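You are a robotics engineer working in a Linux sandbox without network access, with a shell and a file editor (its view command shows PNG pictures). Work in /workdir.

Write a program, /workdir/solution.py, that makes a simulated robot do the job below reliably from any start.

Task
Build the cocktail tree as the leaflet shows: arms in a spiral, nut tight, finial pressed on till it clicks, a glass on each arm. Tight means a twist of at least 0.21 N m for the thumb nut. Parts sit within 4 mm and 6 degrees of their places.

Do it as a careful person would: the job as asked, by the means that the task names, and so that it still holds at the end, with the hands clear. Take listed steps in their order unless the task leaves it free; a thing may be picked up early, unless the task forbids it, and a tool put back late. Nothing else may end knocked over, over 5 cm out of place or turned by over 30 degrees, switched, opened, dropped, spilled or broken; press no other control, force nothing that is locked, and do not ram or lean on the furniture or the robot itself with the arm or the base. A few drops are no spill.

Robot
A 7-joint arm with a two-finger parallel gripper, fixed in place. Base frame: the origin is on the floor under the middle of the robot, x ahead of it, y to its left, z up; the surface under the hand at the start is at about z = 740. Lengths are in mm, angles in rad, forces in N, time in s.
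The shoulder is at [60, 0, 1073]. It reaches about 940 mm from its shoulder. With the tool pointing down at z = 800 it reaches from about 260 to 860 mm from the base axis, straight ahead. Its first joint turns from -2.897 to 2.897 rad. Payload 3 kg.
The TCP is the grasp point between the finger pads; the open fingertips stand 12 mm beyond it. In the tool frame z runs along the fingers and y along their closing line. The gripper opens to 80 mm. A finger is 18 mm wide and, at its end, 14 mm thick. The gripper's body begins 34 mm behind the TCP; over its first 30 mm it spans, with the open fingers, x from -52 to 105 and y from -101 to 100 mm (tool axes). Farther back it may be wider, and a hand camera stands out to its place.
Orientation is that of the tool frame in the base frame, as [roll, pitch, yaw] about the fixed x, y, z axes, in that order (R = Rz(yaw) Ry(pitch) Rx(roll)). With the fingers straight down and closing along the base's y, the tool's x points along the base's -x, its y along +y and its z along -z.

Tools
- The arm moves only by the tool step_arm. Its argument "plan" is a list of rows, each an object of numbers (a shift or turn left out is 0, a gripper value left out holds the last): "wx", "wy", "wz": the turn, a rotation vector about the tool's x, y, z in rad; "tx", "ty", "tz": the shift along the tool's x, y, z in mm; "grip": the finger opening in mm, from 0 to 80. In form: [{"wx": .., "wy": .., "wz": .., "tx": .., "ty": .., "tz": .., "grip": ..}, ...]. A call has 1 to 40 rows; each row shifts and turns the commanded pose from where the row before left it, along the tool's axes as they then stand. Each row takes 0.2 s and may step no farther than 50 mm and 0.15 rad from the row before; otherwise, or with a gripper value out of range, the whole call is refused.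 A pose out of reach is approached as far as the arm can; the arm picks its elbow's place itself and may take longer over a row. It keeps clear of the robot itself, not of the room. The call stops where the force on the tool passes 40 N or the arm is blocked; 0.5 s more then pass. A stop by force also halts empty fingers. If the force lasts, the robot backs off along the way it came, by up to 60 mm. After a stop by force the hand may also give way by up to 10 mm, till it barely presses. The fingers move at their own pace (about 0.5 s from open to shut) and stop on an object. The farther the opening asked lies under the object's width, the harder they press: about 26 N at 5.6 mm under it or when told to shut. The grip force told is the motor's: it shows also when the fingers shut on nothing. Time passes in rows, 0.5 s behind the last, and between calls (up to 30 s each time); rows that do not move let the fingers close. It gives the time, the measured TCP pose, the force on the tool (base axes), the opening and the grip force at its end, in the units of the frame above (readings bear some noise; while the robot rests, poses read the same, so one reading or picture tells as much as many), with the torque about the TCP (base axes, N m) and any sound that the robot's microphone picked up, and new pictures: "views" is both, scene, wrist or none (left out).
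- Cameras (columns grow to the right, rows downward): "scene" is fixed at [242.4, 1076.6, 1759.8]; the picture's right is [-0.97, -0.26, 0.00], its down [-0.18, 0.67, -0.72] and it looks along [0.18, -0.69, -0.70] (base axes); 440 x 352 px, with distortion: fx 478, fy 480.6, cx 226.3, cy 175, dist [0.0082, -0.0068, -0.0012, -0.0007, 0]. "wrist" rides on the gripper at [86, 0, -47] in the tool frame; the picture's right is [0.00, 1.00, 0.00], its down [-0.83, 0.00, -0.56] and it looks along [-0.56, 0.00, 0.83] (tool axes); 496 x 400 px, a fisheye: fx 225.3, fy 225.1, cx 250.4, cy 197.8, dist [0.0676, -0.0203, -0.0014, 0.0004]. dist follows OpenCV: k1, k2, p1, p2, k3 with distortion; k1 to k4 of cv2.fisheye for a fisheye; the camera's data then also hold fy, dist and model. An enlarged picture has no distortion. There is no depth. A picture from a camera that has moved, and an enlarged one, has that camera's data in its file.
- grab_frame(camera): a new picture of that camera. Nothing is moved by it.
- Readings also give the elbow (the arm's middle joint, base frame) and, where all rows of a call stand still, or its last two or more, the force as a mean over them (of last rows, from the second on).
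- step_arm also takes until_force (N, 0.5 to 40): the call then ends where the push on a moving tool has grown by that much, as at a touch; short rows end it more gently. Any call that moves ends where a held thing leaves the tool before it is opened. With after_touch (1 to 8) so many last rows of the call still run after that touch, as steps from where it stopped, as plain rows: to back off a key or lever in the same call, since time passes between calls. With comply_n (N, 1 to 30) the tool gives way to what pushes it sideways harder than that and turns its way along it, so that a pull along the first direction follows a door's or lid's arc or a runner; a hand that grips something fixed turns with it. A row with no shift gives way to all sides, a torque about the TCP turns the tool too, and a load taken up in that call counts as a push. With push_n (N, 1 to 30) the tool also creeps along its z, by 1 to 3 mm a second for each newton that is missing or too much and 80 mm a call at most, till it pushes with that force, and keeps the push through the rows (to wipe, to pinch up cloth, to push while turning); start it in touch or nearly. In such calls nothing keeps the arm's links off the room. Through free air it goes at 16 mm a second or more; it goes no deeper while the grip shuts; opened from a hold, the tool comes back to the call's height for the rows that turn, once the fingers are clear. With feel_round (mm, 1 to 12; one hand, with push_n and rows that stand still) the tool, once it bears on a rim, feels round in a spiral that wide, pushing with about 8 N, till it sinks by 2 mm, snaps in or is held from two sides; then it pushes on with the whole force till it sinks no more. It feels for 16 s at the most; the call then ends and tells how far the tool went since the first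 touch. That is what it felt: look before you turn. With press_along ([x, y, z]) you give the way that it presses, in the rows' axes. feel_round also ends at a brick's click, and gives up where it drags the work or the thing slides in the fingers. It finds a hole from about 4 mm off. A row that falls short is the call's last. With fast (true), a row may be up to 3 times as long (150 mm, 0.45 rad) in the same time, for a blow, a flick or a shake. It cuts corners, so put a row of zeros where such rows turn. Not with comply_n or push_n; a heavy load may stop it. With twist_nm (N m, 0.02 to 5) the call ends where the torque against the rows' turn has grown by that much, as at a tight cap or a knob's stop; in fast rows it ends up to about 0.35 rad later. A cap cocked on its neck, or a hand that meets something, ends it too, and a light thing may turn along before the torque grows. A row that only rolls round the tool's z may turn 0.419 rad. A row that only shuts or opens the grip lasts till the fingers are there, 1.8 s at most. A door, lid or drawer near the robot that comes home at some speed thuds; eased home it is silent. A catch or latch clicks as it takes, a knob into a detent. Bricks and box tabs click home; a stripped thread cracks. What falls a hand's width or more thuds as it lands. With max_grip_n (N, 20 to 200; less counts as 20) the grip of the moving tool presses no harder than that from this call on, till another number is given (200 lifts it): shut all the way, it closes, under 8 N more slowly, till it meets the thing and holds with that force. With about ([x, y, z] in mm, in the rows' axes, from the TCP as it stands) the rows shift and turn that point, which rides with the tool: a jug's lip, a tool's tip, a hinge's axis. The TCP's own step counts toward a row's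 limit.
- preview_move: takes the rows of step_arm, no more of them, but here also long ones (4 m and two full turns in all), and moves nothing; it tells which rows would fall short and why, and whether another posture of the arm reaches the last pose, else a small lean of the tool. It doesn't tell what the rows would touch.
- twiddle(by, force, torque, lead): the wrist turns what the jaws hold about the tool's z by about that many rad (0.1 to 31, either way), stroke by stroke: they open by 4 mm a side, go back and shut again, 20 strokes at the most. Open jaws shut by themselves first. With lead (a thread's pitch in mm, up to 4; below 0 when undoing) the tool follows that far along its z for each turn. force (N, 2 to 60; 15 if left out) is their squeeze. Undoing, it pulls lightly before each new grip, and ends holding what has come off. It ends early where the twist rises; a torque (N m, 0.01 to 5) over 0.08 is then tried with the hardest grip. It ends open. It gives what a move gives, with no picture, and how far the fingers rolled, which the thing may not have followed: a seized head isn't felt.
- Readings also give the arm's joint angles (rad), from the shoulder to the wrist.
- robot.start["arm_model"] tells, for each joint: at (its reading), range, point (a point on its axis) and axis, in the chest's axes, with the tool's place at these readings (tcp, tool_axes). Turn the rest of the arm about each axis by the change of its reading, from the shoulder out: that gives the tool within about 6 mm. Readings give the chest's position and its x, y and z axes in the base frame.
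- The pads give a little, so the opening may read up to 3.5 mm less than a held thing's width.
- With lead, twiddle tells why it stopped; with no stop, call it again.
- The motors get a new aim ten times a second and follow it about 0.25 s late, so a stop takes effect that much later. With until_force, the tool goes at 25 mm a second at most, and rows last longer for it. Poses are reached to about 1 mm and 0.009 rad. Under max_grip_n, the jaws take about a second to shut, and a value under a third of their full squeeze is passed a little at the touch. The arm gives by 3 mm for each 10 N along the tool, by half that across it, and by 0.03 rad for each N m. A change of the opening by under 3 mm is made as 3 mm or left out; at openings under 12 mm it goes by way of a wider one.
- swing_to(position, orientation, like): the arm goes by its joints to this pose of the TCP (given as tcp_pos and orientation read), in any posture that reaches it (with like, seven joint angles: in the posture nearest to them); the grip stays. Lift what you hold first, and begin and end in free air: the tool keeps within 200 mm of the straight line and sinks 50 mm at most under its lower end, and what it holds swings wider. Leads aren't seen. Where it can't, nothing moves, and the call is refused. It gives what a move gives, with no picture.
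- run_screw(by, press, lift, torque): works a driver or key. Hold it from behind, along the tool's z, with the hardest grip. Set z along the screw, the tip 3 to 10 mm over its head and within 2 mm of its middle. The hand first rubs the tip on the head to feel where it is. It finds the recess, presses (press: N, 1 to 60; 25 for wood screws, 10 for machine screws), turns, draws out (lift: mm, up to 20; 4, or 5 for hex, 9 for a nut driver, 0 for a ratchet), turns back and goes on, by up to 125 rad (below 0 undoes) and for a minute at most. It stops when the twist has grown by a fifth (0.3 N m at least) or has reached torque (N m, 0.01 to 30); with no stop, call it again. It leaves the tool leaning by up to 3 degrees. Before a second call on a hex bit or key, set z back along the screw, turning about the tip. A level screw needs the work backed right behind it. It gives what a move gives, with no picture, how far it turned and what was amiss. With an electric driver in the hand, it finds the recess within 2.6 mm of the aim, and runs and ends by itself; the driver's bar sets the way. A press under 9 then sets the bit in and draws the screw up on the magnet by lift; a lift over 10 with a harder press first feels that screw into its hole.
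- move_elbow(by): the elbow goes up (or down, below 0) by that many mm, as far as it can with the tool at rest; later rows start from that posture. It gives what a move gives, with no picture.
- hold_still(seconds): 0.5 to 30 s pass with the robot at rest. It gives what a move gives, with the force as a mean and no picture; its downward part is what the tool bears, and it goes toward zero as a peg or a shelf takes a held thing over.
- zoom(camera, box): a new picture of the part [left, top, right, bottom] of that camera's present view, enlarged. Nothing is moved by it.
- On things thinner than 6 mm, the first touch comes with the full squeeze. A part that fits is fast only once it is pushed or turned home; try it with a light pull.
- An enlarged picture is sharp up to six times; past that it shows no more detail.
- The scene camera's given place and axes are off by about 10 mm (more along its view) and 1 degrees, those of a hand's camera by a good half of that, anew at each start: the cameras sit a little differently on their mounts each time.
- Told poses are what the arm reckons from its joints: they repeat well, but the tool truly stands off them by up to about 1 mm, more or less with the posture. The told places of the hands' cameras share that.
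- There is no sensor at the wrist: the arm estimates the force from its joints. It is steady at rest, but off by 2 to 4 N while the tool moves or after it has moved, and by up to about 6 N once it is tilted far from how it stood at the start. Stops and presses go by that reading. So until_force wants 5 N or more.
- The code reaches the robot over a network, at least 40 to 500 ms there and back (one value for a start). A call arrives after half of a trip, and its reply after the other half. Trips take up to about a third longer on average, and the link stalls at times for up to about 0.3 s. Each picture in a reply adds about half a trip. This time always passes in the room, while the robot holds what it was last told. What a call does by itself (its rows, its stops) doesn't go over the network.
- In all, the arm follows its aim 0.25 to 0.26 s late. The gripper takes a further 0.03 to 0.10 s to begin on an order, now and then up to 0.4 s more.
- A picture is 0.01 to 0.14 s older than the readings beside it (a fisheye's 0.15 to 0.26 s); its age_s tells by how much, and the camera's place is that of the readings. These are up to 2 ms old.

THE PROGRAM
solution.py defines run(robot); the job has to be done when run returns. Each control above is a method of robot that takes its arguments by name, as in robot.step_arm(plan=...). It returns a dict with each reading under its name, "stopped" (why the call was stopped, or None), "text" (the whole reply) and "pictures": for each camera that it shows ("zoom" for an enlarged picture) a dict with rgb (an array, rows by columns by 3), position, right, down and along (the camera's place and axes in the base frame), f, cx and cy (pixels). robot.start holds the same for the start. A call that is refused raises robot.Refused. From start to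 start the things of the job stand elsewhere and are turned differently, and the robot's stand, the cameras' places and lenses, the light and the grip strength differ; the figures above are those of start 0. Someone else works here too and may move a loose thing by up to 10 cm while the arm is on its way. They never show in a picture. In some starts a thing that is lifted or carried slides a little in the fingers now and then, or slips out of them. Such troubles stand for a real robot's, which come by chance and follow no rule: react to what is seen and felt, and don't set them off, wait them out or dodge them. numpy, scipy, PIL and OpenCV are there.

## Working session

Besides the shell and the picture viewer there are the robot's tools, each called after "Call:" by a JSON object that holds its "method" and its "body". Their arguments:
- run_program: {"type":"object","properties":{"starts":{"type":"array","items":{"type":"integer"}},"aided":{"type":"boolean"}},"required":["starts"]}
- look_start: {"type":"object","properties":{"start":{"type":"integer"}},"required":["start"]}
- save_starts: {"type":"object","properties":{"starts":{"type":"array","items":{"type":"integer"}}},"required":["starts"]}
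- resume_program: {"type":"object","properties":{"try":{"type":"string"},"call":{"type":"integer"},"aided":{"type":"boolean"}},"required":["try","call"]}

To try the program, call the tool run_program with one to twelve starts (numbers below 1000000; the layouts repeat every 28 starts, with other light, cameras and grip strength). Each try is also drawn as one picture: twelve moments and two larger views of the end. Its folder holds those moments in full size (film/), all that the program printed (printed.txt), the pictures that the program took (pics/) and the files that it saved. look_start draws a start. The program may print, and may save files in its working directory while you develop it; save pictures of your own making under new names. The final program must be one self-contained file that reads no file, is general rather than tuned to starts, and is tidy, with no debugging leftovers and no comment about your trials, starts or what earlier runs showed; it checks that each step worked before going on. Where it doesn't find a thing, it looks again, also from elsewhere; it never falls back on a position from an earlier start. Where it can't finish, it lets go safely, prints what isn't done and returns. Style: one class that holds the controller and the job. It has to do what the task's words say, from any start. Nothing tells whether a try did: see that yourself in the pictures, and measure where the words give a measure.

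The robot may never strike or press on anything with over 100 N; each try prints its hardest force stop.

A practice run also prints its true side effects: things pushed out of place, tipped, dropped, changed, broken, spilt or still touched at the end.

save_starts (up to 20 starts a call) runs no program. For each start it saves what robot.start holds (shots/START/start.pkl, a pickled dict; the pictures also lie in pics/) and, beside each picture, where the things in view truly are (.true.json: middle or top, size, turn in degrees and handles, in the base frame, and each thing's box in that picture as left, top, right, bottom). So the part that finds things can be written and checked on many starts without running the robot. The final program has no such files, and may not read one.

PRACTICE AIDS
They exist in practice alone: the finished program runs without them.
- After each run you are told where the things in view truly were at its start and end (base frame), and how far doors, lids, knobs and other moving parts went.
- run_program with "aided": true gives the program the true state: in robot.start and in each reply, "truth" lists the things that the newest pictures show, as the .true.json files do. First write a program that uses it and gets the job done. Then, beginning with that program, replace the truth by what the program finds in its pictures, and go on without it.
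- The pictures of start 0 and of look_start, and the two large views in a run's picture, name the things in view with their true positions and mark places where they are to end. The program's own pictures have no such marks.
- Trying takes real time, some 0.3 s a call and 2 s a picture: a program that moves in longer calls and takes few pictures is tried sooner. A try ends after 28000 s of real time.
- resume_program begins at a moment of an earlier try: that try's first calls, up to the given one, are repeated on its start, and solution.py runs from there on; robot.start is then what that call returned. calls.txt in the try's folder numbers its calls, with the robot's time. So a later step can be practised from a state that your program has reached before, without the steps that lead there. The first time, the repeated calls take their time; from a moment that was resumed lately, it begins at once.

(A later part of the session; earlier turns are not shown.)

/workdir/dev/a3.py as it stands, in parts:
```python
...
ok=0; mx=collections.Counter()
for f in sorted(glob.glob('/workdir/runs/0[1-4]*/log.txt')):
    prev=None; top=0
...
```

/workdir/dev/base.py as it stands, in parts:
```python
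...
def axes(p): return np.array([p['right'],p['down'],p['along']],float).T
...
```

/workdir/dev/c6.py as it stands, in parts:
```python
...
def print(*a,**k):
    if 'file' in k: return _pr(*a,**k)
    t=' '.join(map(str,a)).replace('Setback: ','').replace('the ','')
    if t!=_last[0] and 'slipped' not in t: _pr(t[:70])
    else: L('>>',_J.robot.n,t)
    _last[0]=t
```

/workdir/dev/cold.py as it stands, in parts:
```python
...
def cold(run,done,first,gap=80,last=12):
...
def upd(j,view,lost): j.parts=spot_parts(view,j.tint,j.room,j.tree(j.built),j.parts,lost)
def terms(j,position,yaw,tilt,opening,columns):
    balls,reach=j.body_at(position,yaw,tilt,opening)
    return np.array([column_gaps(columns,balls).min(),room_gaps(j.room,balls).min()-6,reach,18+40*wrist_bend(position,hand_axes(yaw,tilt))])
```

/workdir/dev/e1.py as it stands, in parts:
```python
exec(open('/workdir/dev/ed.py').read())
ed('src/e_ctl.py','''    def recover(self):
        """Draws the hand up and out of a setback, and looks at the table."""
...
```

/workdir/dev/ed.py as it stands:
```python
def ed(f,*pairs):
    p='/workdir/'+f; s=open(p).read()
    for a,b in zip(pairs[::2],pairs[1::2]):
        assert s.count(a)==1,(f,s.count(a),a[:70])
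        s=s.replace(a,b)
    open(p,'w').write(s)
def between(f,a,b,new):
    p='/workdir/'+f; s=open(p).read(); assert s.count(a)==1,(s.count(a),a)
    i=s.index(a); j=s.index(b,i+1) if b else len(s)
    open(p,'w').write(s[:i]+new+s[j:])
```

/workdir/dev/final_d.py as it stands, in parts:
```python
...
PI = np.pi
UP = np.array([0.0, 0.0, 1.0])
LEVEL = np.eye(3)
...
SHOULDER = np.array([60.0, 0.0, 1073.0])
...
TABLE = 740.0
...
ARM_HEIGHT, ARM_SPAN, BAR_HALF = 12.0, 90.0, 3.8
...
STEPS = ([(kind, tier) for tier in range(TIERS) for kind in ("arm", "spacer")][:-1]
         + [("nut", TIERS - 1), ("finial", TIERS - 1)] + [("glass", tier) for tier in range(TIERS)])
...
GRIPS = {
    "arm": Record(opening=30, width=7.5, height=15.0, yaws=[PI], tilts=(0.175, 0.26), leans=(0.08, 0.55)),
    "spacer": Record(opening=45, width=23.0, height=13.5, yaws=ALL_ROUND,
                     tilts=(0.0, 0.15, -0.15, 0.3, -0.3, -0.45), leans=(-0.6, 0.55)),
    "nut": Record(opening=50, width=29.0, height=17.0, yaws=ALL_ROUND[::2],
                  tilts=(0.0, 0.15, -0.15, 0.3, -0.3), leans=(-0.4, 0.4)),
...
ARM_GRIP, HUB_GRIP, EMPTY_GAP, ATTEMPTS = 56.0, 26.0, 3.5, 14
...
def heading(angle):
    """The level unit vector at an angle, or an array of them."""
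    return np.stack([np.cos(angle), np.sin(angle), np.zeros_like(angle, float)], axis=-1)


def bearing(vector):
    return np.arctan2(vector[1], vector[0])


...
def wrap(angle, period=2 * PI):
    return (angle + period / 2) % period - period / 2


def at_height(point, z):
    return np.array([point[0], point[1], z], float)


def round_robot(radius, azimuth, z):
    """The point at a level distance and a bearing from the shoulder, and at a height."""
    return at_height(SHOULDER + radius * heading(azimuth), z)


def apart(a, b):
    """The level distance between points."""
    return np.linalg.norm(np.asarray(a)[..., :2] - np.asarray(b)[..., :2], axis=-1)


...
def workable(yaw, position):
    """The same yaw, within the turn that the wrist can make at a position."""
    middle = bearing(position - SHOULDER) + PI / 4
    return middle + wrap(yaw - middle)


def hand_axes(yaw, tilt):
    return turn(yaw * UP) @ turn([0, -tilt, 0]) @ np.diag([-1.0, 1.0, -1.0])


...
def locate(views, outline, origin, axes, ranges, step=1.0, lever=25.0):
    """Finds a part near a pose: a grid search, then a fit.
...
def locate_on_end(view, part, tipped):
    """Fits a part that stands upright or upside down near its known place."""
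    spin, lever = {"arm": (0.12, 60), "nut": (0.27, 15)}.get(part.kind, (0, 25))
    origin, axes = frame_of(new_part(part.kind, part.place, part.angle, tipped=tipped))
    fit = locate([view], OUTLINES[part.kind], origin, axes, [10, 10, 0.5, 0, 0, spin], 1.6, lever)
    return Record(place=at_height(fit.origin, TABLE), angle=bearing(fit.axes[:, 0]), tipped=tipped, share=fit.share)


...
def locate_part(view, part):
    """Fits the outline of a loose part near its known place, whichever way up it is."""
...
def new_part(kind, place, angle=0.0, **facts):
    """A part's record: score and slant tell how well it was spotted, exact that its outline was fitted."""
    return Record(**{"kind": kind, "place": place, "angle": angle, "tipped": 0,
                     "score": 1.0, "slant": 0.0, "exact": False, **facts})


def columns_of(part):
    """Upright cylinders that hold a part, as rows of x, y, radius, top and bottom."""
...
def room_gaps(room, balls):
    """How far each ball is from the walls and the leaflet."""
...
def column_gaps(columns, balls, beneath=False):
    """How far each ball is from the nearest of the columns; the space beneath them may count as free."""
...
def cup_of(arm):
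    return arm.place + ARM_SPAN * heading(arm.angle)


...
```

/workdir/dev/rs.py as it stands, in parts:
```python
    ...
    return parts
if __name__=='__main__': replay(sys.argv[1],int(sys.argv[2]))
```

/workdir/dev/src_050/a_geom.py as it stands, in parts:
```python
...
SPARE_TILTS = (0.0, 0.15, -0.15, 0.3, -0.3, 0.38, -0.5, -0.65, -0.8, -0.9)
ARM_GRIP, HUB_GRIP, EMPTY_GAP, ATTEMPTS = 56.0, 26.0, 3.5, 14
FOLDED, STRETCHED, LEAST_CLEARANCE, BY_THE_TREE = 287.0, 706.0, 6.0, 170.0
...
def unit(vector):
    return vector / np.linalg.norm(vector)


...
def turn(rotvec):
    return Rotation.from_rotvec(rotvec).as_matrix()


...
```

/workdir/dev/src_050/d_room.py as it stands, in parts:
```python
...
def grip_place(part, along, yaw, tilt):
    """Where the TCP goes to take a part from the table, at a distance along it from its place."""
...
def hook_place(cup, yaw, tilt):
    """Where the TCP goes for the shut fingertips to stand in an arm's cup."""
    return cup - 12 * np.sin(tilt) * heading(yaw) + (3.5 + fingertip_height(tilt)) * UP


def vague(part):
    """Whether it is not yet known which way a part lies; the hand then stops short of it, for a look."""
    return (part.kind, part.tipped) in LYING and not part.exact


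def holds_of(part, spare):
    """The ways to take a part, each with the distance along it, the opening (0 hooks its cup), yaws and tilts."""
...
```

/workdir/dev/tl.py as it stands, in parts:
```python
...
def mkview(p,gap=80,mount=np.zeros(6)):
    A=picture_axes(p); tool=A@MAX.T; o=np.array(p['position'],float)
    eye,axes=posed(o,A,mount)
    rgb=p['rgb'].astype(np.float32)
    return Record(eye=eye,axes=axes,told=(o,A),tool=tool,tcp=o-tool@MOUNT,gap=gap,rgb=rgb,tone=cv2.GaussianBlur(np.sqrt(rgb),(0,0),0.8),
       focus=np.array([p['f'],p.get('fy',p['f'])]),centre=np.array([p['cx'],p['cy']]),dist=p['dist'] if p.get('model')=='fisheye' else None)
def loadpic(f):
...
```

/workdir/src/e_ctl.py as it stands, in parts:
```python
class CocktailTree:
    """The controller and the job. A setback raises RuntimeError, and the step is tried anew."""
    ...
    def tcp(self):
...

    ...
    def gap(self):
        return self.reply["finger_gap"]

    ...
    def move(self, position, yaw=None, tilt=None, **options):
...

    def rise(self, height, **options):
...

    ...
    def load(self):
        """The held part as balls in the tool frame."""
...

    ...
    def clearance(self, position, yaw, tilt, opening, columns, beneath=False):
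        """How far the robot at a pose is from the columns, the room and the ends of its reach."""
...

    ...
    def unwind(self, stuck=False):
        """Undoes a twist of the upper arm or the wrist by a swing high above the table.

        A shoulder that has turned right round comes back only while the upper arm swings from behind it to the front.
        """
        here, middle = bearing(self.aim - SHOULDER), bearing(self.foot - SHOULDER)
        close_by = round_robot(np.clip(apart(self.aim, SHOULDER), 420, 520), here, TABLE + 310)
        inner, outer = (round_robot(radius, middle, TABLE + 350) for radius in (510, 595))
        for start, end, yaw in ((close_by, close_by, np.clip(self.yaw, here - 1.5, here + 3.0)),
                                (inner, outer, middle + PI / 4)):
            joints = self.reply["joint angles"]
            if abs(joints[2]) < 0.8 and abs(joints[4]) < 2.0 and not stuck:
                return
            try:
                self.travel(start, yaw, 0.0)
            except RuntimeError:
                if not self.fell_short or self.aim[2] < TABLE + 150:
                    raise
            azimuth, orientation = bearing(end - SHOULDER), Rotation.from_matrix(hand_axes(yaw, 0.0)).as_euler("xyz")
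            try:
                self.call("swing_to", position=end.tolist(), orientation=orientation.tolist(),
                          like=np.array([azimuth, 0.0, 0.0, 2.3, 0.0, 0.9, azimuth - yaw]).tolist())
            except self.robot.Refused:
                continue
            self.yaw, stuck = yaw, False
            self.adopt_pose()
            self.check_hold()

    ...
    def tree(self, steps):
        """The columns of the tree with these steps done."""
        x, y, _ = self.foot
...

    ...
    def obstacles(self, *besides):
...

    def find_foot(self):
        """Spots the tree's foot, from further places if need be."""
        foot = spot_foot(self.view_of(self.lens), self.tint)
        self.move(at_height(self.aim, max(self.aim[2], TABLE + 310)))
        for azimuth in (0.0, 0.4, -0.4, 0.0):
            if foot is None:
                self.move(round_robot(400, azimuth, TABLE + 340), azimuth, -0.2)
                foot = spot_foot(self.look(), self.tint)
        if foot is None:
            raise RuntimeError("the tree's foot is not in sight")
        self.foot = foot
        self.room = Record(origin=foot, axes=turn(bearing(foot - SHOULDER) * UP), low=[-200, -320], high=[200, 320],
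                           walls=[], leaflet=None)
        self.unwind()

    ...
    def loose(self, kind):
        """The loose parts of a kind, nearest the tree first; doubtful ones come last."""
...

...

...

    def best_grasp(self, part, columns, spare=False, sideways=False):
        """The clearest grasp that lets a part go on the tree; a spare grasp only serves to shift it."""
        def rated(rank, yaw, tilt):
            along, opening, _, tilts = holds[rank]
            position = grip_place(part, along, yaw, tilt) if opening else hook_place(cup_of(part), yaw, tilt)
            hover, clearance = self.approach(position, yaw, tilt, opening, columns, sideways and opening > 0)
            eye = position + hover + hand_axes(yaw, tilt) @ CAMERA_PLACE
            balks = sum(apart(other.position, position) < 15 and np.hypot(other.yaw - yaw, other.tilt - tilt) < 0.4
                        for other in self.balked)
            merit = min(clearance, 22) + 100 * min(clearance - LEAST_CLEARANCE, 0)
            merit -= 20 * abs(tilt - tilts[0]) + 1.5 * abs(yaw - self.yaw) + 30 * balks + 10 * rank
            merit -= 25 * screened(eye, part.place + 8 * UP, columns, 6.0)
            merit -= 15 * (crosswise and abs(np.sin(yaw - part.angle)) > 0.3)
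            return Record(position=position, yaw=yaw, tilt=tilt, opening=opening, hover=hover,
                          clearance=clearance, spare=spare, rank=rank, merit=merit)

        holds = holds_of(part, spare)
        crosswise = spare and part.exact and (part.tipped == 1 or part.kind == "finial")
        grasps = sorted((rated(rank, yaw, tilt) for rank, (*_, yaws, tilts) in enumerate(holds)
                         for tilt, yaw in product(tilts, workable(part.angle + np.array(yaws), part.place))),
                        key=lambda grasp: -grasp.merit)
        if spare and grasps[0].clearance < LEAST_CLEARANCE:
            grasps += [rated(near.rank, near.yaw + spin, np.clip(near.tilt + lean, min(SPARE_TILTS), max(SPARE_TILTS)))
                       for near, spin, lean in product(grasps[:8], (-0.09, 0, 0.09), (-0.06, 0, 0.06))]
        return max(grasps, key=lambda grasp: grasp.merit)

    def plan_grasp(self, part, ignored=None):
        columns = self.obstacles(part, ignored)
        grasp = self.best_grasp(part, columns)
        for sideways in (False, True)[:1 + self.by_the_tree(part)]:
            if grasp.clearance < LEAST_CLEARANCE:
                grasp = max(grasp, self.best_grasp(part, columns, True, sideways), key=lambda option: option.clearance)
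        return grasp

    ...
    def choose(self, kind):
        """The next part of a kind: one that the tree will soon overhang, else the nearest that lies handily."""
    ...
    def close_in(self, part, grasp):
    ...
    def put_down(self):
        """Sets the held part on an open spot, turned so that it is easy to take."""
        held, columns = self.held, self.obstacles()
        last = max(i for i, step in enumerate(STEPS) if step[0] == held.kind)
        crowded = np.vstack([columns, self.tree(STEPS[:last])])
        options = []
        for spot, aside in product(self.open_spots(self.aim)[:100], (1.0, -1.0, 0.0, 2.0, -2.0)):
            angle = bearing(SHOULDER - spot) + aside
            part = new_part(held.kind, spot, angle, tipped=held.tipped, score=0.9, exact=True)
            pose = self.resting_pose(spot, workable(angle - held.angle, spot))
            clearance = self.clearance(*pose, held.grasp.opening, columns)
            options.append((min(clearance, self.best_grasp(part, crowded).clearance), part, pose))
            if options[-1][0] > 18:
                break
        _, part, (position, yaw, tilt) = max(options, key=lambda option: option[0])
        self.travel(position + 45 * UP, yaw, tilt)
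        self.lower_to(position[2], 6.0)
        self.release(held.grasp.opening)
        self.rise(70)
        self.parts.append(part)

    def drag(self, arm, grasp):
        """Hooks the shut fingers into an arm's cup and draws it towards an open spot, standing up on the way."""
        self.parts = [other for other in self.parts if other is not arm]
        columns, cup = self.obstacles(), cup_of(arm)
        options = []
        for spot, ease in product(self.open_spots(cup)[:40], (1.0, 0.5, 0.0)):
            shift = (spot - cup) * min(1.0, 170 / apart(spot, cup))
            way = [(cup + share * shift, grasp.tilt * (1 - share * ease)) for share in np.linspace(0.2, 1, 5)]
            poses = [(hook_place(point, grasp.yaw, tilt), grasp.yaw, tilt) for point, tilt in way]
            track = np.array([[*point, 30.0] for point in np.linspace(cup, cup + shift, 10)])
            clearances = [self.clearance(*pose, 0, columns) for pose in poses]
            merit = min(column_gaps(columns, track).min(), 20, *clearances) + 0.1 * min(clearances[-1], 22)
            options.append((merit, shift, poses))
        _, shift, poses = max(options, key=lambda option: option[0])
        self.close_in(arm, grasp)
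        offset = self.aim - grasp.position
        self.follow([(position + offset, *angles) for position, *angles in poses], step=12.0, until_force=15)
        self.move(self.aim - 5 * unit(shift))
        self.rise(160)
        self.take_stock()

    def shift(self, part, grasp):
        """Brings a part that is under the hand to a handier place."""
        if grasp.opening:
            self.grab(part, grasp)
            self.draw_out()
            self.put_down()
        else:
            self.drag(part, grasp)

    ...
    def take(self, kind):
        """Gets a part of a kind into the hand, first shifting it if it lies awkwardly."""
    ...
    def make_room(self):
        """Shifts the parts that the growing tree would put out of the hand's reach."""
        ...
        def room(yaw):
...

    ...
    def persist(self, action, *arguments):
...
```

View /workdir/v/m.png

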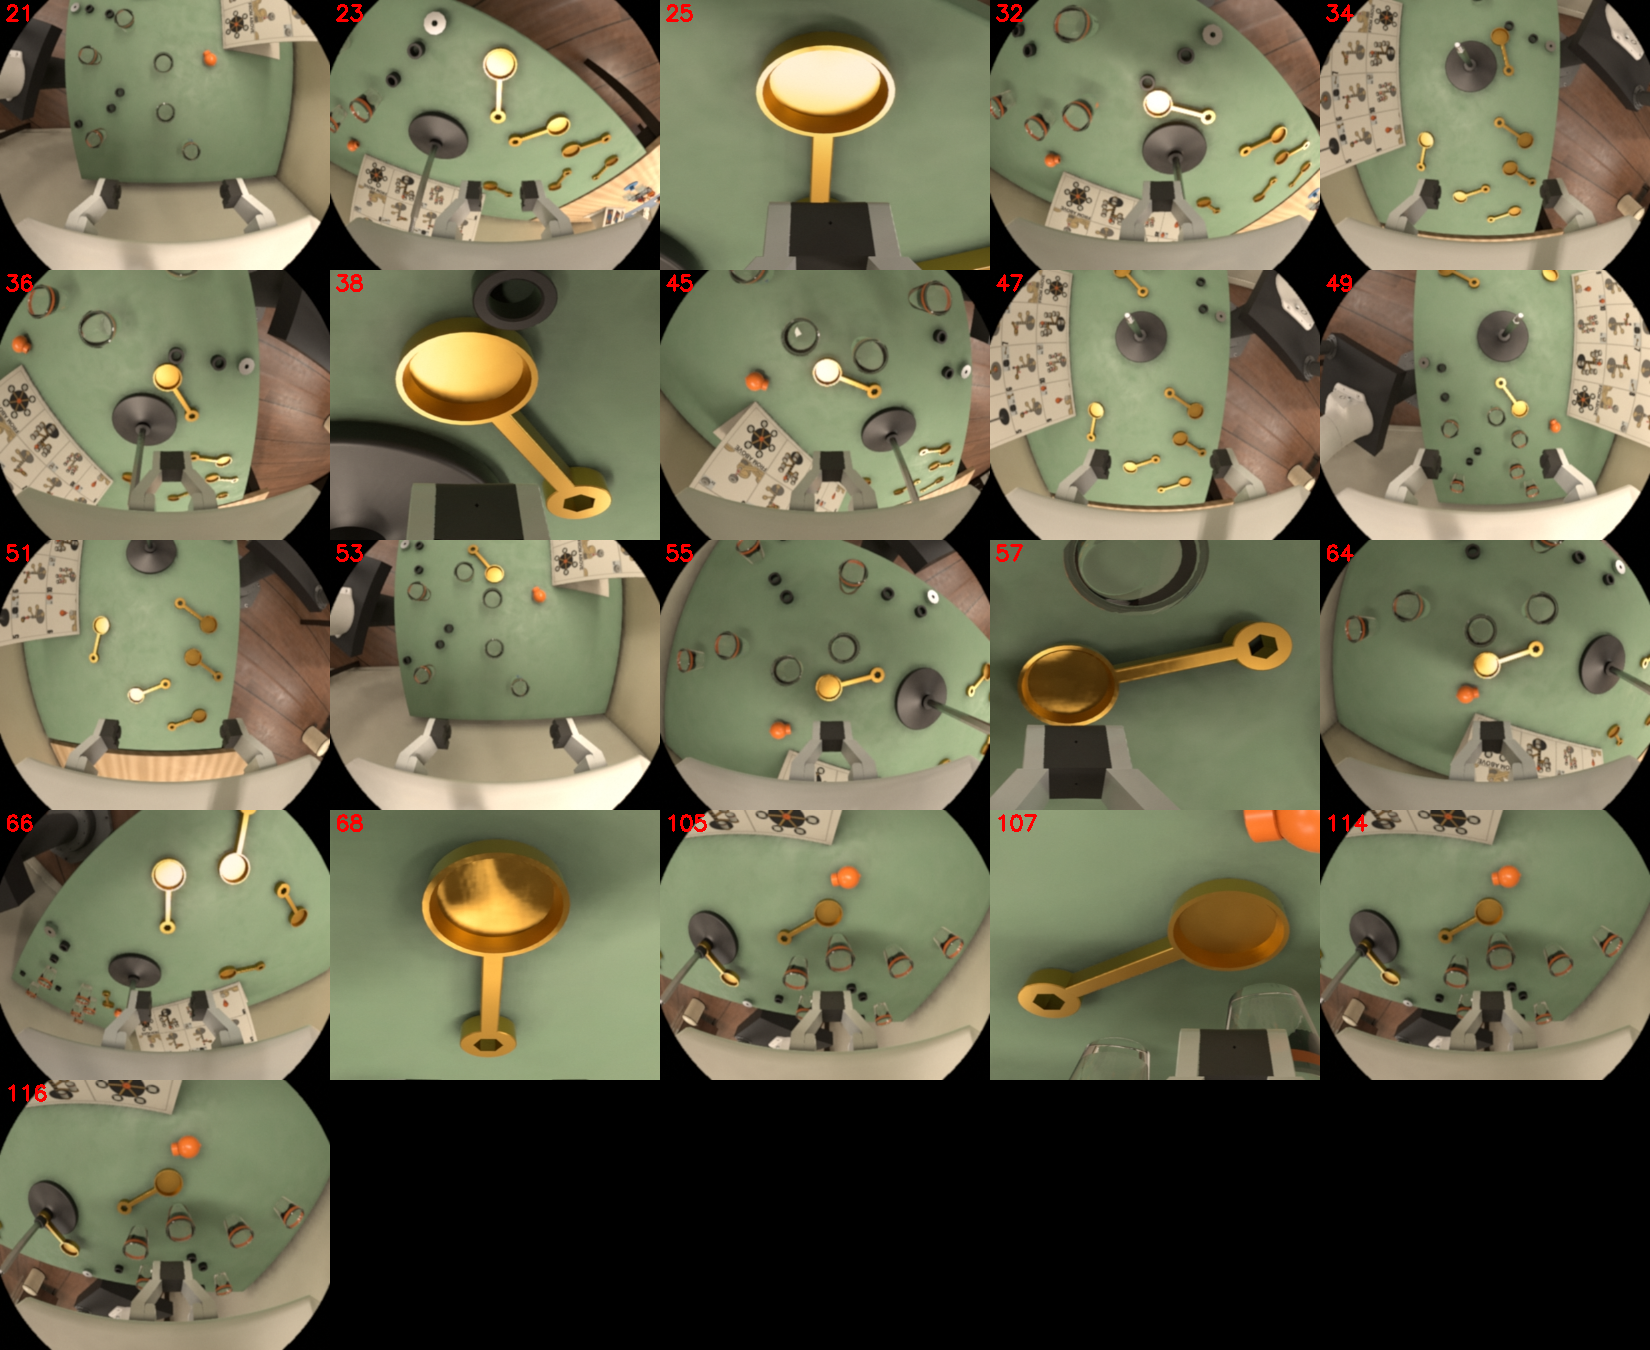

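```bash
cd /workdir; sed -n 1,117p src/d_room.py | grep -v '^$' | sed -n 45,110p; grep -n "def new_part" -A32 src/c_map.py | grep -v '^[0-9]*-$' | cut -d- -f2-; wc -l dev/off.py dev/t2?.py; head -c 1500 dev/off.py
```

```text
    radius, height = BULK[kind]
    ends = {"arm": [(HUB_RADIUS, 0), (CUP_RADIUS, 0, ARM_SPAN)],
            "glass": [(GLASS_BASE, 0), (GLASS_RADIUS, GLASS_HEIGHT)],
            "finial": [(BALL_RADIUS, 0), (NECK_RADIUS, -NECK_END)]}.get(kind, [(radius, 0), (radius, height)])
    return np.vstack([ring(*end, count=12)[:, :3] for end in ends])
def placed(balls, position, axes):
    return np.column_stack([position + balls[:, :3] @ axes.T, balls[:, 3]])
def room_gaps(room, balls):
    """How far each ball is from the walls and the leaflet."""
    local = (balls[:, :3] - room.origin) @ room.axes
    gaps = np.full(len(balls), 1000.0)
    for normal, edge in room.walls:
        gaps = np.minimum(gaps, edge - local @ normal)
    if room.leaflet is not None:
        front, right, left = room.leaflet
        x, y, z = local.T
        before = (front - x) * np.cos(LEAFLET_LEAN) + z * np.sin(LEAFLET_LEAN)
        gaps = np.minimum(gaps, np.max([before, right - y, y - left, z - LEAFLET_TOP], axis=0))
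    return gaps - balls[:, 3]
def column_gaps(columns, balls, beneath=False):
    """How far each ball is from the nearest of the columns; the space beneath them may count as free."""
    aside = apart(balls[:, None], columns) - columns[:, 2]
    above = balls[:, None, 2] - columns[:, 3]
    if beneath:
        above = np.maximum(above, columns[:, 4] - balls[:, None, 2])
    gaps = np.where((aside > 0) & (above > 0), np.hypot(aside, above), np.maximum(aside, above))
    return gaps.min(1) - balls[:, 3]
def clear_lift(columns, balls, margin=22.0):
    """How far the balls must rise to pass over the columns, and over a glass anywhere."""
    near = apart(balls[:, None], columns) < columns[:, 2] + balls[:, None, 3] + margin
    tops = np.where(near, columns[:, 3], 0).max(1).clip(TABLE + GLASS_HEIGHT)
    return np.max(tops + margin + balls[:, 3] - balls[:, 2])
def fingertip_height(tilt):
    """The TCP's height above a surface that the fingertips just clear."""
    return 1.5 + 12 * np.cos(tilt) + 9 * abs(np.sin(tilt))
def grip_place(part, along, yaw, tilt):
    """Where the TCP goes to take a part from the table, at a distance along it from its place."""
    lying = LYING.get((part.kind, part.tipped))
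    height = max(lying.height + 3 if part.tipped else GRIPS[part.kind].height, fingertip_height(tilt))
    above = max(0.0, height - (lying.height if part.tipped else BULK[part.kind][1] - 5)) * (part.kind != "arm")
    back = 50.0 if vague(part) and tilt > -0.4 else np.clip(above * np.tan(tilt), -4, 4)
    return part.place + along * heading(part.angle) - back * heading(yaw) + height * UP
def cup_of(arm):
    return arm.place + ARM_SPAN * heading(arm.angle)
112:def new_part(kind, place, angle=0.0, **facts):
    """A part's record: score and slant tell how well it was spotted, exact that its outline was fitted."""
    return Record(**{"kind": kind, "place": place, "angle": angle, "tipped": 0,
                     "score": 1.0, "slant": 0.0, "exact": False, **facts})
def columns_of(part):
    """Upright cylinders that hold a part, as rows of x, y, radius, top and bottom."""
    radius, height = BULK[part.kind]
    steps, bottom = [(0, radius)], part.place[2]
    if part.kind == "arm":
        steps = [(0, HUB_RADIUS), (20, 6), (30, 6), (40, 6), (50, 6), (60, 6), (ARM_SPAN, CUP_RADIUS)]
    elif part.tipped:
        steps, height = [(0, radius + 3), (part.exact * height / 2, radius)], 2 * radius
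    return np.array([[*(part.place + along * heading(part.angle))[:2], width, bottom + height, bottom]
                     for along, width in steps])
def screened(eye, points, columns, slack):
    """Whether one of the columns holds a point or stands between it and the eye, for a point or for rows of them."""
    points = points[..., None, :]
    sight, aside = eye - points, columns[:, :2] - points[..., :2]
    enter, leave = ((z - points[..., 2]) / sight[..., 2] for z in (columns[:, 4] - slack, columns[:, 3] + slack))
    nearest = np.sum(aside * sight[..., :2], axis=-1) / (np.sum(sight[..., :2] ** 2, axis=-1) + 1e-6)
    enter, leave = enter.clip(0, None), leave.clip(None, 1)
    miss = apart(np.clip(nearest, enter, leave)[..., None] * sight, aside)
    return np.any((miss < columns[:, 2] + slack) & (enter < leave), axis=-1)
def overlap(a, b):
    a, b = columns_of(a), columns_of(b)
    return bool(np.any(apart(a[:, None], b) < 0.85 * (a[:, None, 2] + b[:, 2])))
   6 dev/off.py
  22 dev/t20.py
  12 dev/t21.py
  11 dev/t22.py
  51 total
# offline access to the controller with a saved state
import glob,pickle,sys,time
for _f in sorted(glob.glob('/workdir/src/?_*.py')): exec(open(_f).read())
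np.set_printoptions(suppress=True,precision=2,linewidth=200)
def state(run,call):
    j=CocktailTree.__new__(CocktailTree); vars(j).update(pickle.load(open(glob.glob(f'/workdir/runs/{run}*/state_{call}.pkl')[0],'rb'))); return j
```

```bash
cd /workdir; cat > /tmp/m.py <<'E'
exec(open('/workdir/dev/cold.py').read())
j,P,W=cold('052_start2838',0,-120.)
for n,f in W[:4]: upd(j,mkview(loadpic(f),80,j.mount),None)
print(' '.join(f'{p.kind[:2]}({p.place[0]:.0f},{p.place[1]:.0f},{np.degrees(p.angle):.0f})' for p in j.parts))
def show(a):
    col=j.obstacles(a)
    g=j.best_grasp(a,col); print('std',round(g.clearance,1),terms(j,g.position,g.yaw,g.tilt,g.opening,col))
    H=holds_of
    for r in range(3):
        globals()['holds_of']=lambda p,s:H(p,s)[r:r+1]
        g=j.best_grasp(a,col,True); print(r,round(g.clearance,1),round(g.yaw,2),round(g.tilt,2))
    globals()['holds_of']=H
a=min(j.parts,key=lambda p:apart(p.place,[239,456])); show(a)
for n,c,ang in((25,(194,382),-122),(38,(353,335),-45),(57,(520,309),-20),(107,(577,292),-17)):
    v=mkview(loadpic(P[n]),0,j.mount); best=None
    for da in np.arange(-30,31,10):
        t=np.radians(ang+da); f=locate_on_end(v,new_part('arm',np.r_[c,740]-90*heading(t),t),0)
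        if best is None or f.share>best.share: best=f
    print(n,best.place,best.place+90*heading(best.angle),np.degrees(best.angle),best.share)
for n,f in W[4:]:
    if n<106: upd(j,mkview(loadpic(f),80,j.mount),None)
a=min(j.parts,key=lambda p:apart(p.place,[495,320])); print(a.place,a.angle); show(a)
E
python3 /tmp/m.py; grep -l "drag" runs/*/log.txt | tr '\n' ' ' | sed 's#runs/##g; s#/log.txt##g'; echo; grep -c "put_down<shift" runs/*/log.txt | grep -v ":0" | tr '\n' ' ' | sed 's#runs/##g; s#/log.txt##g'
```

```text
ar(241,458,238) ar(241,527,176) ar(54,637,354) ar(380,762,282) ar(84,841,234) ar(168,723,52) gl(548,238,0) fi(640,316,0) gl(373,174,0) gl(416,291,0) sp(346,300,0) gl(478,-6,0) gl(606,144,0) sp(480,126,0) gl(710,92,0) sp(278,294,0) sp(476,76,0) nu(231,284,0) sp(404,-12,0)
std 13.8 [ 42.09 289.87 115.26  13.77]
0 22.7 1.01 0.0
1 27.0 1.01 0.0
2 26.8 0.75 0.0
25 [241.21 456.75 740.  ] [192.67 380.96 740.  ] -122.63847286134188 0.9418226
38 [290.37 402.98 740.  ] [352.64 338.   740.  ] -46.224909296738645 0.82790244
57 [434.2  339.47 740.  ] [517.46 305.29 740.  ] -22.320773544016355 0.7931907
107 [493.33 320.69 740.  ] [579.12 293.5  740.  ] -17.58658059899964 0.80625564
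[492.79 321.13 740.  ] 5.969026041820607
std -11.3 [-11.35  40.74 185.71  42.17]
0 9.0 3.87 0.0
1 -0.3 -0.22 -0.06
2 0.9 2.21 -0.5
015_start0 016_start0 020_start1 020_start2 020_start3 020_start4 021_start10 021_start11 021_start12 021_start2 021_start3 021_start5 021_start9 023_start0 023_start1 023_start10 023_start14 023_start16 023_start18 023_start2 023_start4 023_start5 024_start17 033_start0 033_start1 033_start10 033_start2 033_start3 033_start4 033_start5 033_start7 033_start9 
021_start11:4 021_start12:3 021_start3:4 021_start5:3 021_start6:3 021_start7:6 021_start9:3 022_start0:15 022_start1:12 022_start3:9 022_start4:6 022_start7:9 022_start8:9 023_start0:7 023_start10:3 023_start13:9 023_start14:4 023_start15:3 023_start16:6 023_start17:3 023_start18:3 023_start4:3 023_start5:3 024_start17:6 026_start17:3 028_start25:3 029_start23:7 030_start21:3 031_start20:6 032_start25:3 034_start4:4 035_start11:4 036_start0:3 040_start20:3 042_start20:3 043_start20:3 
```

```bash
cd /workdir; cat > dev/mklay.py <<'E'
# layouts for the planning simulation, from the survey pictures of clean runs
exec(open('/workdir/dev/cold.py').read())
from multiprocessing import Pool
def one(d):
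    run=os.path.basename(d)
    try: j,P,W=cold(run,0,0.)
    except Exception as e: print(run,repr(e)); return None
    z=sorted(n for n,f in P.items() if f.endswith('zoom'))
    for n,f in W:
        if z[5]<n<z[6]-2: upd(j,mkview(loadpic(f),80,j.mount),None)
    for p in j.parts:
        if p.kind=='finial':
            for n in z[6:]:
                v=mkview(loadpic(P[n]),54,j.mount)
                if apart(v.tcp,p.place)<75 and v.tcp[2]<850:
                    f=locate_part(v,p)
                    if f.share>.7: p.angle=f.angle; p.place=f.place; break
    cnt=[sum(p.kind==k for p in j.parts) for k in GRIPS]
    home=bearing(SHOULDER-j.foot); first={True:None}
    v=mkview(loadpic(P[z[5]]),80,j.mount); f=locate([v],pole_outline,j.foot,LEVEL,[4,4,.2,0,0,.55],.45,7)
    first=home+wrap(bearing(f.axes[:,0])-home,PI/3)
    if cnt!=[6,5,1,1,6]: print(run,cnt)
    return run,dict(foot=j.foot,room=j.room,first=first,parts=j.parts,mount=j.mount) if cnt==[6,5,1,1,6] else None
with Pool(2) as p: R=[r for r in p.map(one,sorted(glob.glob('/workdir/runs/044_*')+glob.glob('/workdir/runs/050_*')+glob.glob('/workdir/runs/052_*'))) if r and r[1]]
pickle.dump(dict(R),open('/workdir/dev/lay.pkl','wb')); print(len(R),sorted({int(r[0][-4:])%28 for r in R}))
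E
time OMP_NUM_THREADS=1 python3 dev/mklay.py
cat > dev/psim.py <<'E'
# planning-only simulation: psim.py SRC seeds
import sys,glob,pickle,copy,io,contextlib,time
for _f in sorted(glob.glob(f'/workdir/{sys.argv[1]}/?_*.py')): exec(open(_f).read())
np.set_printoptions(suppress=True,precision=1,linewidth=200)
LAY=pickle.load(open('/workdir/dev/lay.pkl','rb'))
def balls(p): c=columns_of(p); return np.column_stack([c[:,:2],np.full(len(c),TABLE+6),c[:,2]])
def edge_gap(room,b):
    l=((b[:,:3]-room.origin)@room.axes)[:,:2]; return (np.minimum(l-room.low,room.high-l).min(1)-b[:,3]).min()
class Sim(CocktailTree):
    def __init__(s,name,seed):
        l=copy.deepcopy(LAY[name]); s.rng=np.random.default_rng(seed*977+int(name[-4:])); s.seed=seed
        s.foot,s.room,s.first_angle,s.mount,s.parts=l['foot'],l['room'],l['first'],l['mount'],l['parts']
        s.doubted,s.balked,s.built,s.held=[],[],[],None; s.at_tree=s.clicked=s.fell_short=False
        s.robot=Record(Refused=KeyError); s.ev=[]; s.gaps=[]; s.g=80.
        s.aim,s.yaw,s.tilt=round_robot(450,bearing(s.foot-SHOULDER),1050),bearing(s.foot-SHOULDER),0.; s.axes=hand_axes(s.yaw,0)
        for p in s.parts: p.exact=p.kind!='finial'; p.true=p.angle
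        s.moves={int(i):s.rng.random()<.5 for i in s.rng.choice(len(STEPS),3*bool(seed),replace=False)}
    @property
    def reply(s): return {'tcp_pos':s.aim,'orientation':Rotation.from_matrix(s.axes).as_euler('xyz'),'finger_gap':s.g}
    def scatter(s,p,far):
        col=s.obstacles(p); col=col[col[:,4]<TABLE+20]
        for _ in range(200):
            q=new_part(p.kind,p.place+s.rng.uniform(30,100+100*far)*heading(s.rng.uniform(0,7)),s.rng.uniform(0,7) if far else p.angle,exact=p.exact)
            b=balls(q)
            if column_gaps(col,b).min()>3 and edge_gap(s.room,b)>15 and room_gaps(s.room,b).min()>5 and apart(q.place,SHOULDER)<850:
                p.place,p.angle=q.place,q.angle; s.ev.append(f'~{p.kind[:2]}'); return
    def follow(s,poses,step=45.,grip=None,**o):
        s.aim,s.yaw,s.tilt=np.array(poses[-1][0],float),poses[-1][1],poses[-1][2]; s.axes=hand_axes(s.yaw,s.tilt)
        if step==12.: s.tow(poses)
        return True
    def tow(s,poses):
        a=s.hooked; c0=cup_of(a); d=at_height(poses[-1][0]+12*np.sin(poses[-1][2])*heading(poses[-1][1])-c0,0); n=np.linalg.norm(d); w=bearing(d); n=max(n-5,0); Lt=s.rng.uniform(90,135)
        col=s.obstacles(); col=col[col[:,4]<TABLE+14]; g=[]; t0=wrap(a.angle-w)
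        for t in np.linspace(0,n,12):
            a.angle=w+2*np.arctan(np.tan(t0/2)*np.exp(-t/Lt)); a.place=c0+t*heading(w)-ARM_SPAN*heading(a.angle); b=balls(a)
            g.append(min(column_gaps(col,b).min(),room_gaps(s.room,b).min(),edge_gap(s.room,b)+10))
        hand=min(s.clearance(*p,0,s.obstacles()) for p in poses)
        s.gaps.append((min(g[1:]),hand)); s.ev.append(f'drag{n:.0f}({min(g[1:]):.0f},{hand:.0f})'); s.parts.append(a)
    def drag(s,arm,grasp): s.hooked=arm; return CocktailTree.drag(s,arm,grasp)
    def travel(s,position,yaw,tilt,grip=None): s.follow([(position,yaw,tilt)])
    def unwind(s,stuck=False): pass
    def take_stock(s): pass
    def check_hold(s): pass
    def adopt_pose(s): pass
    def measure(s,p): p.exact=True; s.target=p
    def set_grip(s,o): s.g=o if o else GRIPS[s.target.kind].width
    def put_down(s): s.ev.append('put_'+s.held.kind[:2]); CocktailTree.put_down(s)
    def do_step(s,kind,tier):
        i=len(s.built)
        if i in s.moves: s.scatter(s.choose(kind),s.moves.pop(i))
        s.take(kind); s.held=None; s.built.append((kind,tier)); s.follow([(s.foot+270*UP,bearing(s.foot-SHOULDER),0.)])
def one(a):
    s=Sim(*a); out=io.StringIO(); why=''; t=time.time()
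    with contextlib.redirect_stdout(out):
        try:
            s.persist(s.make_room)
            for st in STEPS: s.persist(s.do_step,*st)
        except RuntimeError as e: why=f'FAIL at {len(s.built)}: {e}'
    return a,why,s.ev,s.gaps,time.time()-t
if __name__=='__main__':
    from multiprocessing import Pool
    ATTEMPTS=3
    a,b=map(int,sys.argv[2].split(':'))
    with Pool(2) as p: R=p.map(one,[(n,k) for n in LAY for k in range(a,b)],1)
    G=np.array([g for r in R for g in r[3]]).reshape(-1,2)
    print(len(R),'cases; fails',sum(bool(r[1]) for r in R),'drags',len(G),'bumps(<0)',(G[:,0]<0).sum(),'(<-10)',(G[:,0]<-10).sum(),'hand<0',(G[:,1]<0).sum(),'puts',sum(e.startswith('put') for r in R for e in r[2]),'time %.1f'%np.mean([r[4] for r in R]))
    for r in R:
        if r[1] or len(r[2])>11: print(r[0][0][-4:],r[0][1],r[1][:60],' '.join(r[2][:9]),len(r[2]))
E
time OMP_NUM_THREADS=1 python3 dev/psim.py src 0:1
```

```text
050_start2834 [7, 5, 1, 1, 6]
050_start2835 [7, 5, 1, 1, 6]
34 [0, 1, 2, 3, 4, 5, 8, 9, 10, 11, 12, 13, 14, 15, 16, 17, 18, 19, 20, 21, 22, 23, 24, 25, 26, 27]
Still running in the background as job /tmp/bash_jobs.1000/6e5666900a31 (pid 15524).
real	2m1.145s
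user	3m42.440s
sys	0m5.132s
```

```bash
cat /tmp/bash_jobs.1000/6e5666900a31/stdout /tmp/bash_jobs.1000/6e5666900a31/stderr | tail -22
```

```text
050_start2834 [7, 5, 1, 1, 6]
050_start2835 [7, 5, 1, 1, 6]
34 [0, 1, 2, 3, 4, 5, 8, 9, 10, 11, 12, 13, 14, 15, 16, 17, 18, 19, 20, 21, 22, 23, 24, 25, 26, 27]
34 cases; fails 0 drags 33 bumps(<0) 0 (<-10) 0 hand<0 0 puts 56 time 33.5

real	2m1.145s
user	3m42.440s
sys	0m5.132s

real	9m45.544s
user	18m50.706s
sys	0m3.444s
```

```bash
cd /workdir; cat > /tmp/m.py <<'E'
exec(open('/workdir/dev/cold.py').read())
j,P,W=cold('052_start2838',0,-120.)
for n,f in W[:4]: upd(j,mkview(loadpic(f),80,j.mount),None)
upd(j,mkview(loadpic(P[23]),30,j.mount),None)
print(' '.join(f'{p.kind[:2]}({p.place[0]:.0f},{p.place[1]:.0f},{np.degrees(p.angle):.0f}){p.score:.2f}' for p in j.parts if apart(p.place,[213,414])<200))
a=min(j.parts,key=lambda p:apart(p.place,[239,456])); col=j.obstacles(a); j.yaw=1.02
for t in GRIPS['arm'].tilts:
    yaw=workable(a.angle+PI,a.place); pos=grip_place(a,ARM_GRIP,yaw,t); print(t,terms(j,pos,yaw,t,30,col),j.clearance(pos,yaw,t,30,col))
E
python3 /tmp/m.py; sed -n 1,44p src/d_room.py | grep -v '^$' | tail -32
```

```text
ar(241,458,238)0.86 ar(241,527,176)0.86 nu(231,284,0)1.00 sp(346,300,0)0.97 sp(277,292,0)1.00 gl(156,486,0)0.47
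0.175 [ -3.69 289.87 115.26  13.77] -3.68891865017315
0.26 [ -1.47 293.12  98.29   8.22] -1.4720261906016319
# A body is a cloud of balls in the tool frame, as rows of x, y, z and radius.
def block(low, high, pitch=14.0):
    ticks = [np.linspace(a, b, int(np.ceil(abs(b - a) / pitch)) + 1) for a, b in zip(low, high)]
    points = np.stack(np.meshgrid(*ticks), axis=-1).reshape(-1, 3)
    points = points[np.any((points == low) | (points == high), axis=1)]
    return np.column_stack([points, np.zeros(len(points))])
HAND = np.vstack([block((-22, -101, -70), (22, 101, -34)), block((-32, -101, -105), (32, 101, -75), 18),
                  block((-52, -17, -85), (-28, 17, -48)), block((65, -18, -65), (105, 18, -34)),
                  [[35, 0, -55, 10], [50, 0, -52, 10], [0, 0, -130, 46], [0, 0, -165, 46], [0, 0, -215, 50],
                   [0, 0, -250, 48], [-44, -44, -133, 30]]])
# Along the forearm from the wrist, to its left, and radius.
FOREARM_BALLS = np.array([[0, -15, 52], [0, 40, 52], [0, 88, 52], [60, 75, 42],
                          [120, 60, 42], [190, 10, 55], [270, 0, 60]])
def fingers(opening):
    half = opening / 2
    return np.array([[x, side * (half + out), z, 0] for x in (-9, 0, 9) for side in (-1, 1)
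                     for out, z in ((0, 12), (14, 12), (16, -4), (27, -20))])
def forearm(position, axes, swivel):
    """Balls round the wrist and forearm with the elbow swung aside by an angle, and the wrist's span."""
    tool = axes[:, 2]
    flange = position - WRIST_BACK * tool
    elbow = SHOULDER + 300 * UP
    for _ in range(3):
        inward = unit(elbow - flange - tool * (tool @ (elbow - flange)))
        wrist = flange + WRIST_ASIDE * inward
        span = np.linalg.norm(wrist - SHOULDER)
        out, left = (wrist - SHOULDER) / span, heading(bearing(wrist - SHOULDER) + PI / 2)
        cosine = np.clip((span ** 2 + UPPER_ARM ** 2 - FOREARM ** 2) / (2 * span * UPPER_ARM), -1, 1)
        raised = np.cos(swivel) * np.cross(out, left) + np.sin(swivel) * left
        elbow = SHOULDER + UPPER_ARM * (cosine * out + np.sqrt(1 - cosine ** 2) * raised)
    frame = np.array([unit(elbow - wrist), np.cross(tool, inward)])
    return np.column_stack([wrist + FOREARM_BALLS[:, :2] @ frame, FOREARM_BALLS[:, 2]]), span
```

```bash
cd /workdir; sed -n '/^def spot_parts/,/^def chart/p' src/c_map.py | head -52
```

```text
def spot_parts(view, tint, room, tree, known, lost):
    """The known loose parts, brought up to date by a wide picture.

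    tree holds the tree's columns. Whatever else lies about is taken for a part of the kind that is lost.
    """
    low = plan_view(view, tint, TABLE + 8)
    high = plan_view(view, tint, TABLE + GLASS_HEIGHT - 4)
    grey = (low.red > 0.1) & (low.red < 0.55) & (low.blue > 0.06) & (low.light > -0.6)
    middle = plan_view(view, tint, TABLE + GLASS_RADIUS + 8)
    orange, by_table = orange_cells(low), ndimage.binary_dilation(low.green, iterations=10)
    marked = (high.light < -0.17) | (high.red > 0.15)
    candidates = {
        "arm": spot_arms(low),
        "finial": spot_rings(low, [(orange, 0, 8), (orange, 8, 13), (orange, 0, 13), (by_table & ~orange, 30, 37)], 40),
        "glass": spot_rings(high, [(marked, 19, 22.5), (~marked, 0, 12), (high.green, 30, 38)], 40),
        "nut": spot_rings(low, [(grey, 6, 12), (low.green, 23, 29)], 26),
        "spacer": spot_rings(low, [(low.light < -0.4, 3, 10), (low.green & (low.light > -0.5), 22, 28)], 20),
        "tipped glass": spot_bands(middle) if lost == "glass" else []}
    fresh, columns = [], tree
    for name, found in candidates.items():
        for place, score, *angle in found:
            part = new_part(name.split()[-1], place, *angle, tipped=int("tipped" in name),
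                            score=score, slant=apart(place, view.eye))
            top = GLASS_RADIUS + 8 if part.tipped else BULK[part.kind][1] - 5
            if score > LEAST_SCORE and not screened(view.eye, place + top * UP, columns, 6.0):
                fresh.append(part)
                columns = np.vstack([columns, columns_of(part)])
    if lost in ("spacer", "nut", "finial"):
        columns = np.vstack([columns, *[columns_of(old) for old in known if old.kind != lost]])
        fresh += [new_part(lost, place, tipped=int(lost != "finial"), score=score, slant=apart(place, view.eye))
                  for place, score in spot_strays(low, view.eye, room, columns) if score > LEAST_SCORE]

    parts = list(fresh)
    for old in known:
        plan, radii = (high, [17, 21, 25]) if old.kind == "glass" else (low, [5, 8, 11])
        rims = old.place + heading(ALL_ROUND)[:, None] * np.array(radii)[:, None]
        gone = layer_at(plan, plan.green & (plan.light > -0.17), rims).mean() > 0.9
        if old.tipped and old.kind == "glass":
            gone = layer_at(middle, middle.seen & ~orange_cells(middle), rims).all()
        twin = next((new for new in fresh if new.kind == old.kind and overlap(new, old)), None)
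        if twin is None:
            parts += [] if gone else [old]
        elif (apart(columns_of(twin)[-1], columns_of(old)[-1]) < (45 if twin.tipped or old.tipped else 10)
              and old.score - old.slant / 800 > twin.score - twin.slant / 800):
            vars(twin).update(vars(old))
    kept = []
    for part in sorted(parts, key=lambda p: p.slant / 800 - p.score - PRECEDENCE[p.kind]):
        if not any(overlap(part, other) for other in kept):
            kept.append(part)
    return kept
```

```bash
cd /workdir; cp -r src dev/src_052; python3 - <<'E'
exec(open('dev/ed.py').read())
ed('src/a_geom.py','ARM_GRIP, HUB_GRIP, EMPTY_GAP, ATTEMPTS = 56.0, 26.0, 3.5, 14','ARM_GRIP, HUB_GRIP, HUB_TRAIL, EMPTY_GAP, ATTEMPTS = 56.0, 26.0, 110.0, 3.5, 14')
ed('src/d_room.py','''def vague(part):
''','''def towed(arm, shift):
    """An arm as it lies once its cup has been drawn along a straight line, with the hub trailing."""
    way = bearing(shift)
    angle = way + 2 * np.arctan(np.tan(wrap(arm.angle - way) / 2) * np.exp(-np.linalg.norm(shift) / HUB_TRAIL))
    return new_part("arm", cup_of(arm) + shift - ARM_SPAN * heading(angle), angle, exact=True)


def space_around(part, room, columns):
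    """How far a part on the table is from the columns, the walls and the table's edges."""
    balls = columns_of(part)[:, [0, 1, 4, 2]]
    local = ((balls[:, :3] - room.origin) @ room.axes)[:, :2]
    edges = np.minimum(local - room.low, room.high - local).min(1) - balls[:, 3]
    return min(column_gaps(columns, balls, True).min(), room_gaps(room, balls).min(), edges.min())


def vague(part):
''')
ed('src/e_ctl.py',
'def best_grasp(self, part, columns, spare=False, sideways=False):','def best_grasp(self, part, columns, spare=False, sideways=False, hook=True):',
'        holds = holds_of(part, spare)\n','        holds = [hold for hold in holds_of(part, spare) if hook or hold[1] > 0]\n',
'''    def plan_grasp(self, part, ignored=None):
''','''    def plan_tow(self, arm, hook, columns):
        """The hand's poses that draw an arm along a clear track to where it is easier to take, or None."""
        crowded = self.crowded("arm", columns)
        least_space = min(space_around(arm, self.room, columns), 6)
        least_ease = min(self.best_grasp(arm, crowded).clearance + 15, 10)
        options = []
        for way in heading(arm.angle + np.linspace(-2.5, 2.5, 21)):
            for length in range(15, 181, 15):
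                end = towed(arm, length * way)
                space = space_around(end, self.room, columns)
                if space < least_space:
                    break
                ease = self.best_grasp(end, crowded).clearance if length % 45 == 0 else -np.inf
                if ease > least_ease:
                    options.append((min(ease, 22) + 0.1 * min(space, 80) - 0.02 * length, (length + 5) * way))
        for (_, shift), righting in product(sorted(options, key=lambda option: -option[0])[:15], (1.0, 0.5, 0.0)):
            way = [(cup_of(arm) + share * shift, hook.tilt * (1 - share * righting)) for share in np.arange(1, 6) / 5]
            poses = [(hook_place(point, hook.yaw, tilt), hook.yaw, tilt) for point, tilt in way]
            if all(self.clearance(*pose, 0, columns) > min(hook.clearance - 2, LEAST_CLEARANCE) for pose in poses):
                return poses
        return None

    def spare_grasp(self, part, columns, sideways):
        """The best grasp to shift a part by; hooking an arm serves only if there is a way to draw it."""
        grasp = self.best_grasp(part, columns, True, sideways)
        if not grasp.opening:
            grasp.tow = self.plan_tow(part, grasp, columns)
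        return grasp if grasp.opening or grasp.tow else self.best_grasp(part, columns, True, sideways, hook=False)

    def plan_grasp(self, part, ignored=None):
''',
'grasp = max(grasp, self.best_grasp(part, columns, True, sideways), key=lambda option: option.clearance)','grasp = max(grasp, self.spare_grasp(part, columns, sideways), key=lambda option: option.clearance)',
'''        last = max(i for i, step in enumerate(STEPS) if step[0] == held.kind)
        crowded = np.vstack([columns, self.tree(STEPS[:last])])
''','''        crowded = self.crowded(held.kind, columns)
''',
'''    def find_foot(self):
''','''    def crowded(self, kind, columns):
        """The columns, and those of the tree as it will be when the last part of a kind is due."""
        last = max(i for i, step in enumerate(STEPS) if step[0] == kind)
        return np.vstack([columns, self.tree(STEPS[:last])])

    def find_foot(self):
''')
between('src/e_ctl.py','    def drag(self, arm, grasp):','    def shift(self, part, grasp):','''    def drag(self, arm, grasp):
        """Hooks the shut fingers into an arm's cup and draws it along the grasp's tow."""
        self.close_in(arm, grasp)
        self.parts = [other for other in self.parts if other is not arm]
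        offset = self.aim - grasp.position
        self.follow([(position + offset, *angles) for position, *angles in grasp.tow], step=12.0, until_force=15)
        self.move(self.aim - 5 * unit(at_height(grasp.tow[-1][0] - grasp.position, 0)))
        self.rise(160)
        self.take_stock()

''')
ed('dev/psim.py',
'''LAY=pickle''','''def turn(r,_R=Rotation):
    r=np.asarray(r,float)
    return cv2.Rodrigues(r)[0] if r.ndim==1 else _R.from_rotvec(r).as_matrix()
def heading(a,_h=heading):
    return np.array([np.cos(a),np.sin(a),0.]) if np.ndim(a)==0 else _h(a)
def _cross(a,b,_c=np.cross):
    return np.array([a[1]*b[2]-a[2]*b[1],a[2]*b[0]-a[0]*b[2],a[0]*b[1]-a[1]*b[0]]) if np.ndim(a)==1==np.ndim(b) else _c(a,b)
np.cross=_cross
def column_gaps(c,b,beneath=False):
    aside=np.hypot(b[:,None,0]-c[:,0],b[:,None,1]-c[:,1])-c[:,2]; above=b[:,None,2]-c[:,3]
    if beneath: above=np.maximum(above,c[:,4]-b[:,None,2])
    m=np.maximum(aside,above); return np.where(np.minimum(aside,above)>0,np.sqrt(aside*aside+above*above),m).min(1)-b[:,3]
LAY=pickle''',
"s.rng.choice(len(STEPS),3*bool(seed),replace=False)}","2*s.rng.choice(6,4*bool(seed),replace=False)}",
"        if i in s.moves:","""        if kind!='arm':
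            p=s.loose(kind)[0]; s.parts=[q for q in s.parts if q is not p]; s.built.append((kind,tier)); return
        if i in s.moves:""",
"    def put_down(s)","""    def make_room(s):
        L=s.loose; s.loose=lambda k:L(k) if k=='arm' else []
        s.reach_for=lambda p,R=s.reach_for:R(p)
        try: CocktailTree.make_room(s)
        finally: del s.loose
    def put_down(s)""",
"for st in STEPS: s.persist","for st in STEPS[:11]: s.persist")
E
grep -n "def holds_of" -B1 -A3 src/d_room.py | head -3; (time OMP_NUM_THREADS=1 timeout 550 python3 dev/psim.py src 0:2) 2>&1 | grep -v '^$\|user\|sys'
```

```text
142-
143:def holds_of(part, spare):
144-    """The ways to take a part, each with the distance along it, the opening (0 hooks its cup), yaws and tilts."""
68 cases; fails 1 drags 68 bumps(<0) 0 (<-10) 0 hand<0 0 puts 16 time 5.7
2830 1 FAIL at 10: no arm is in sight ~ar ~ar ~ar ~ar drag90(67,27) 5
real	3m16.701s
```

```bash
cd /workdir; sed -i 's/ATTEMPTS=3/ATTEMPTS=6/' dev/psim.py; OMP_NUM_THREADS=1 python3 dev/psim.py dev/src_052 1:7 > /tmp/old.txt 2>&1; OMP_NUM_THREADS=1 python3 dev/psim.py src 1:7 > /tmp/new.txt 2>&1; cut -c1-170 /tmp/old.txt /tmp/new.txt
```

```text
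Still running in the background as job /tmp/bash_jobs.1000/ffd6ae3a9731 (pid 15802).
```

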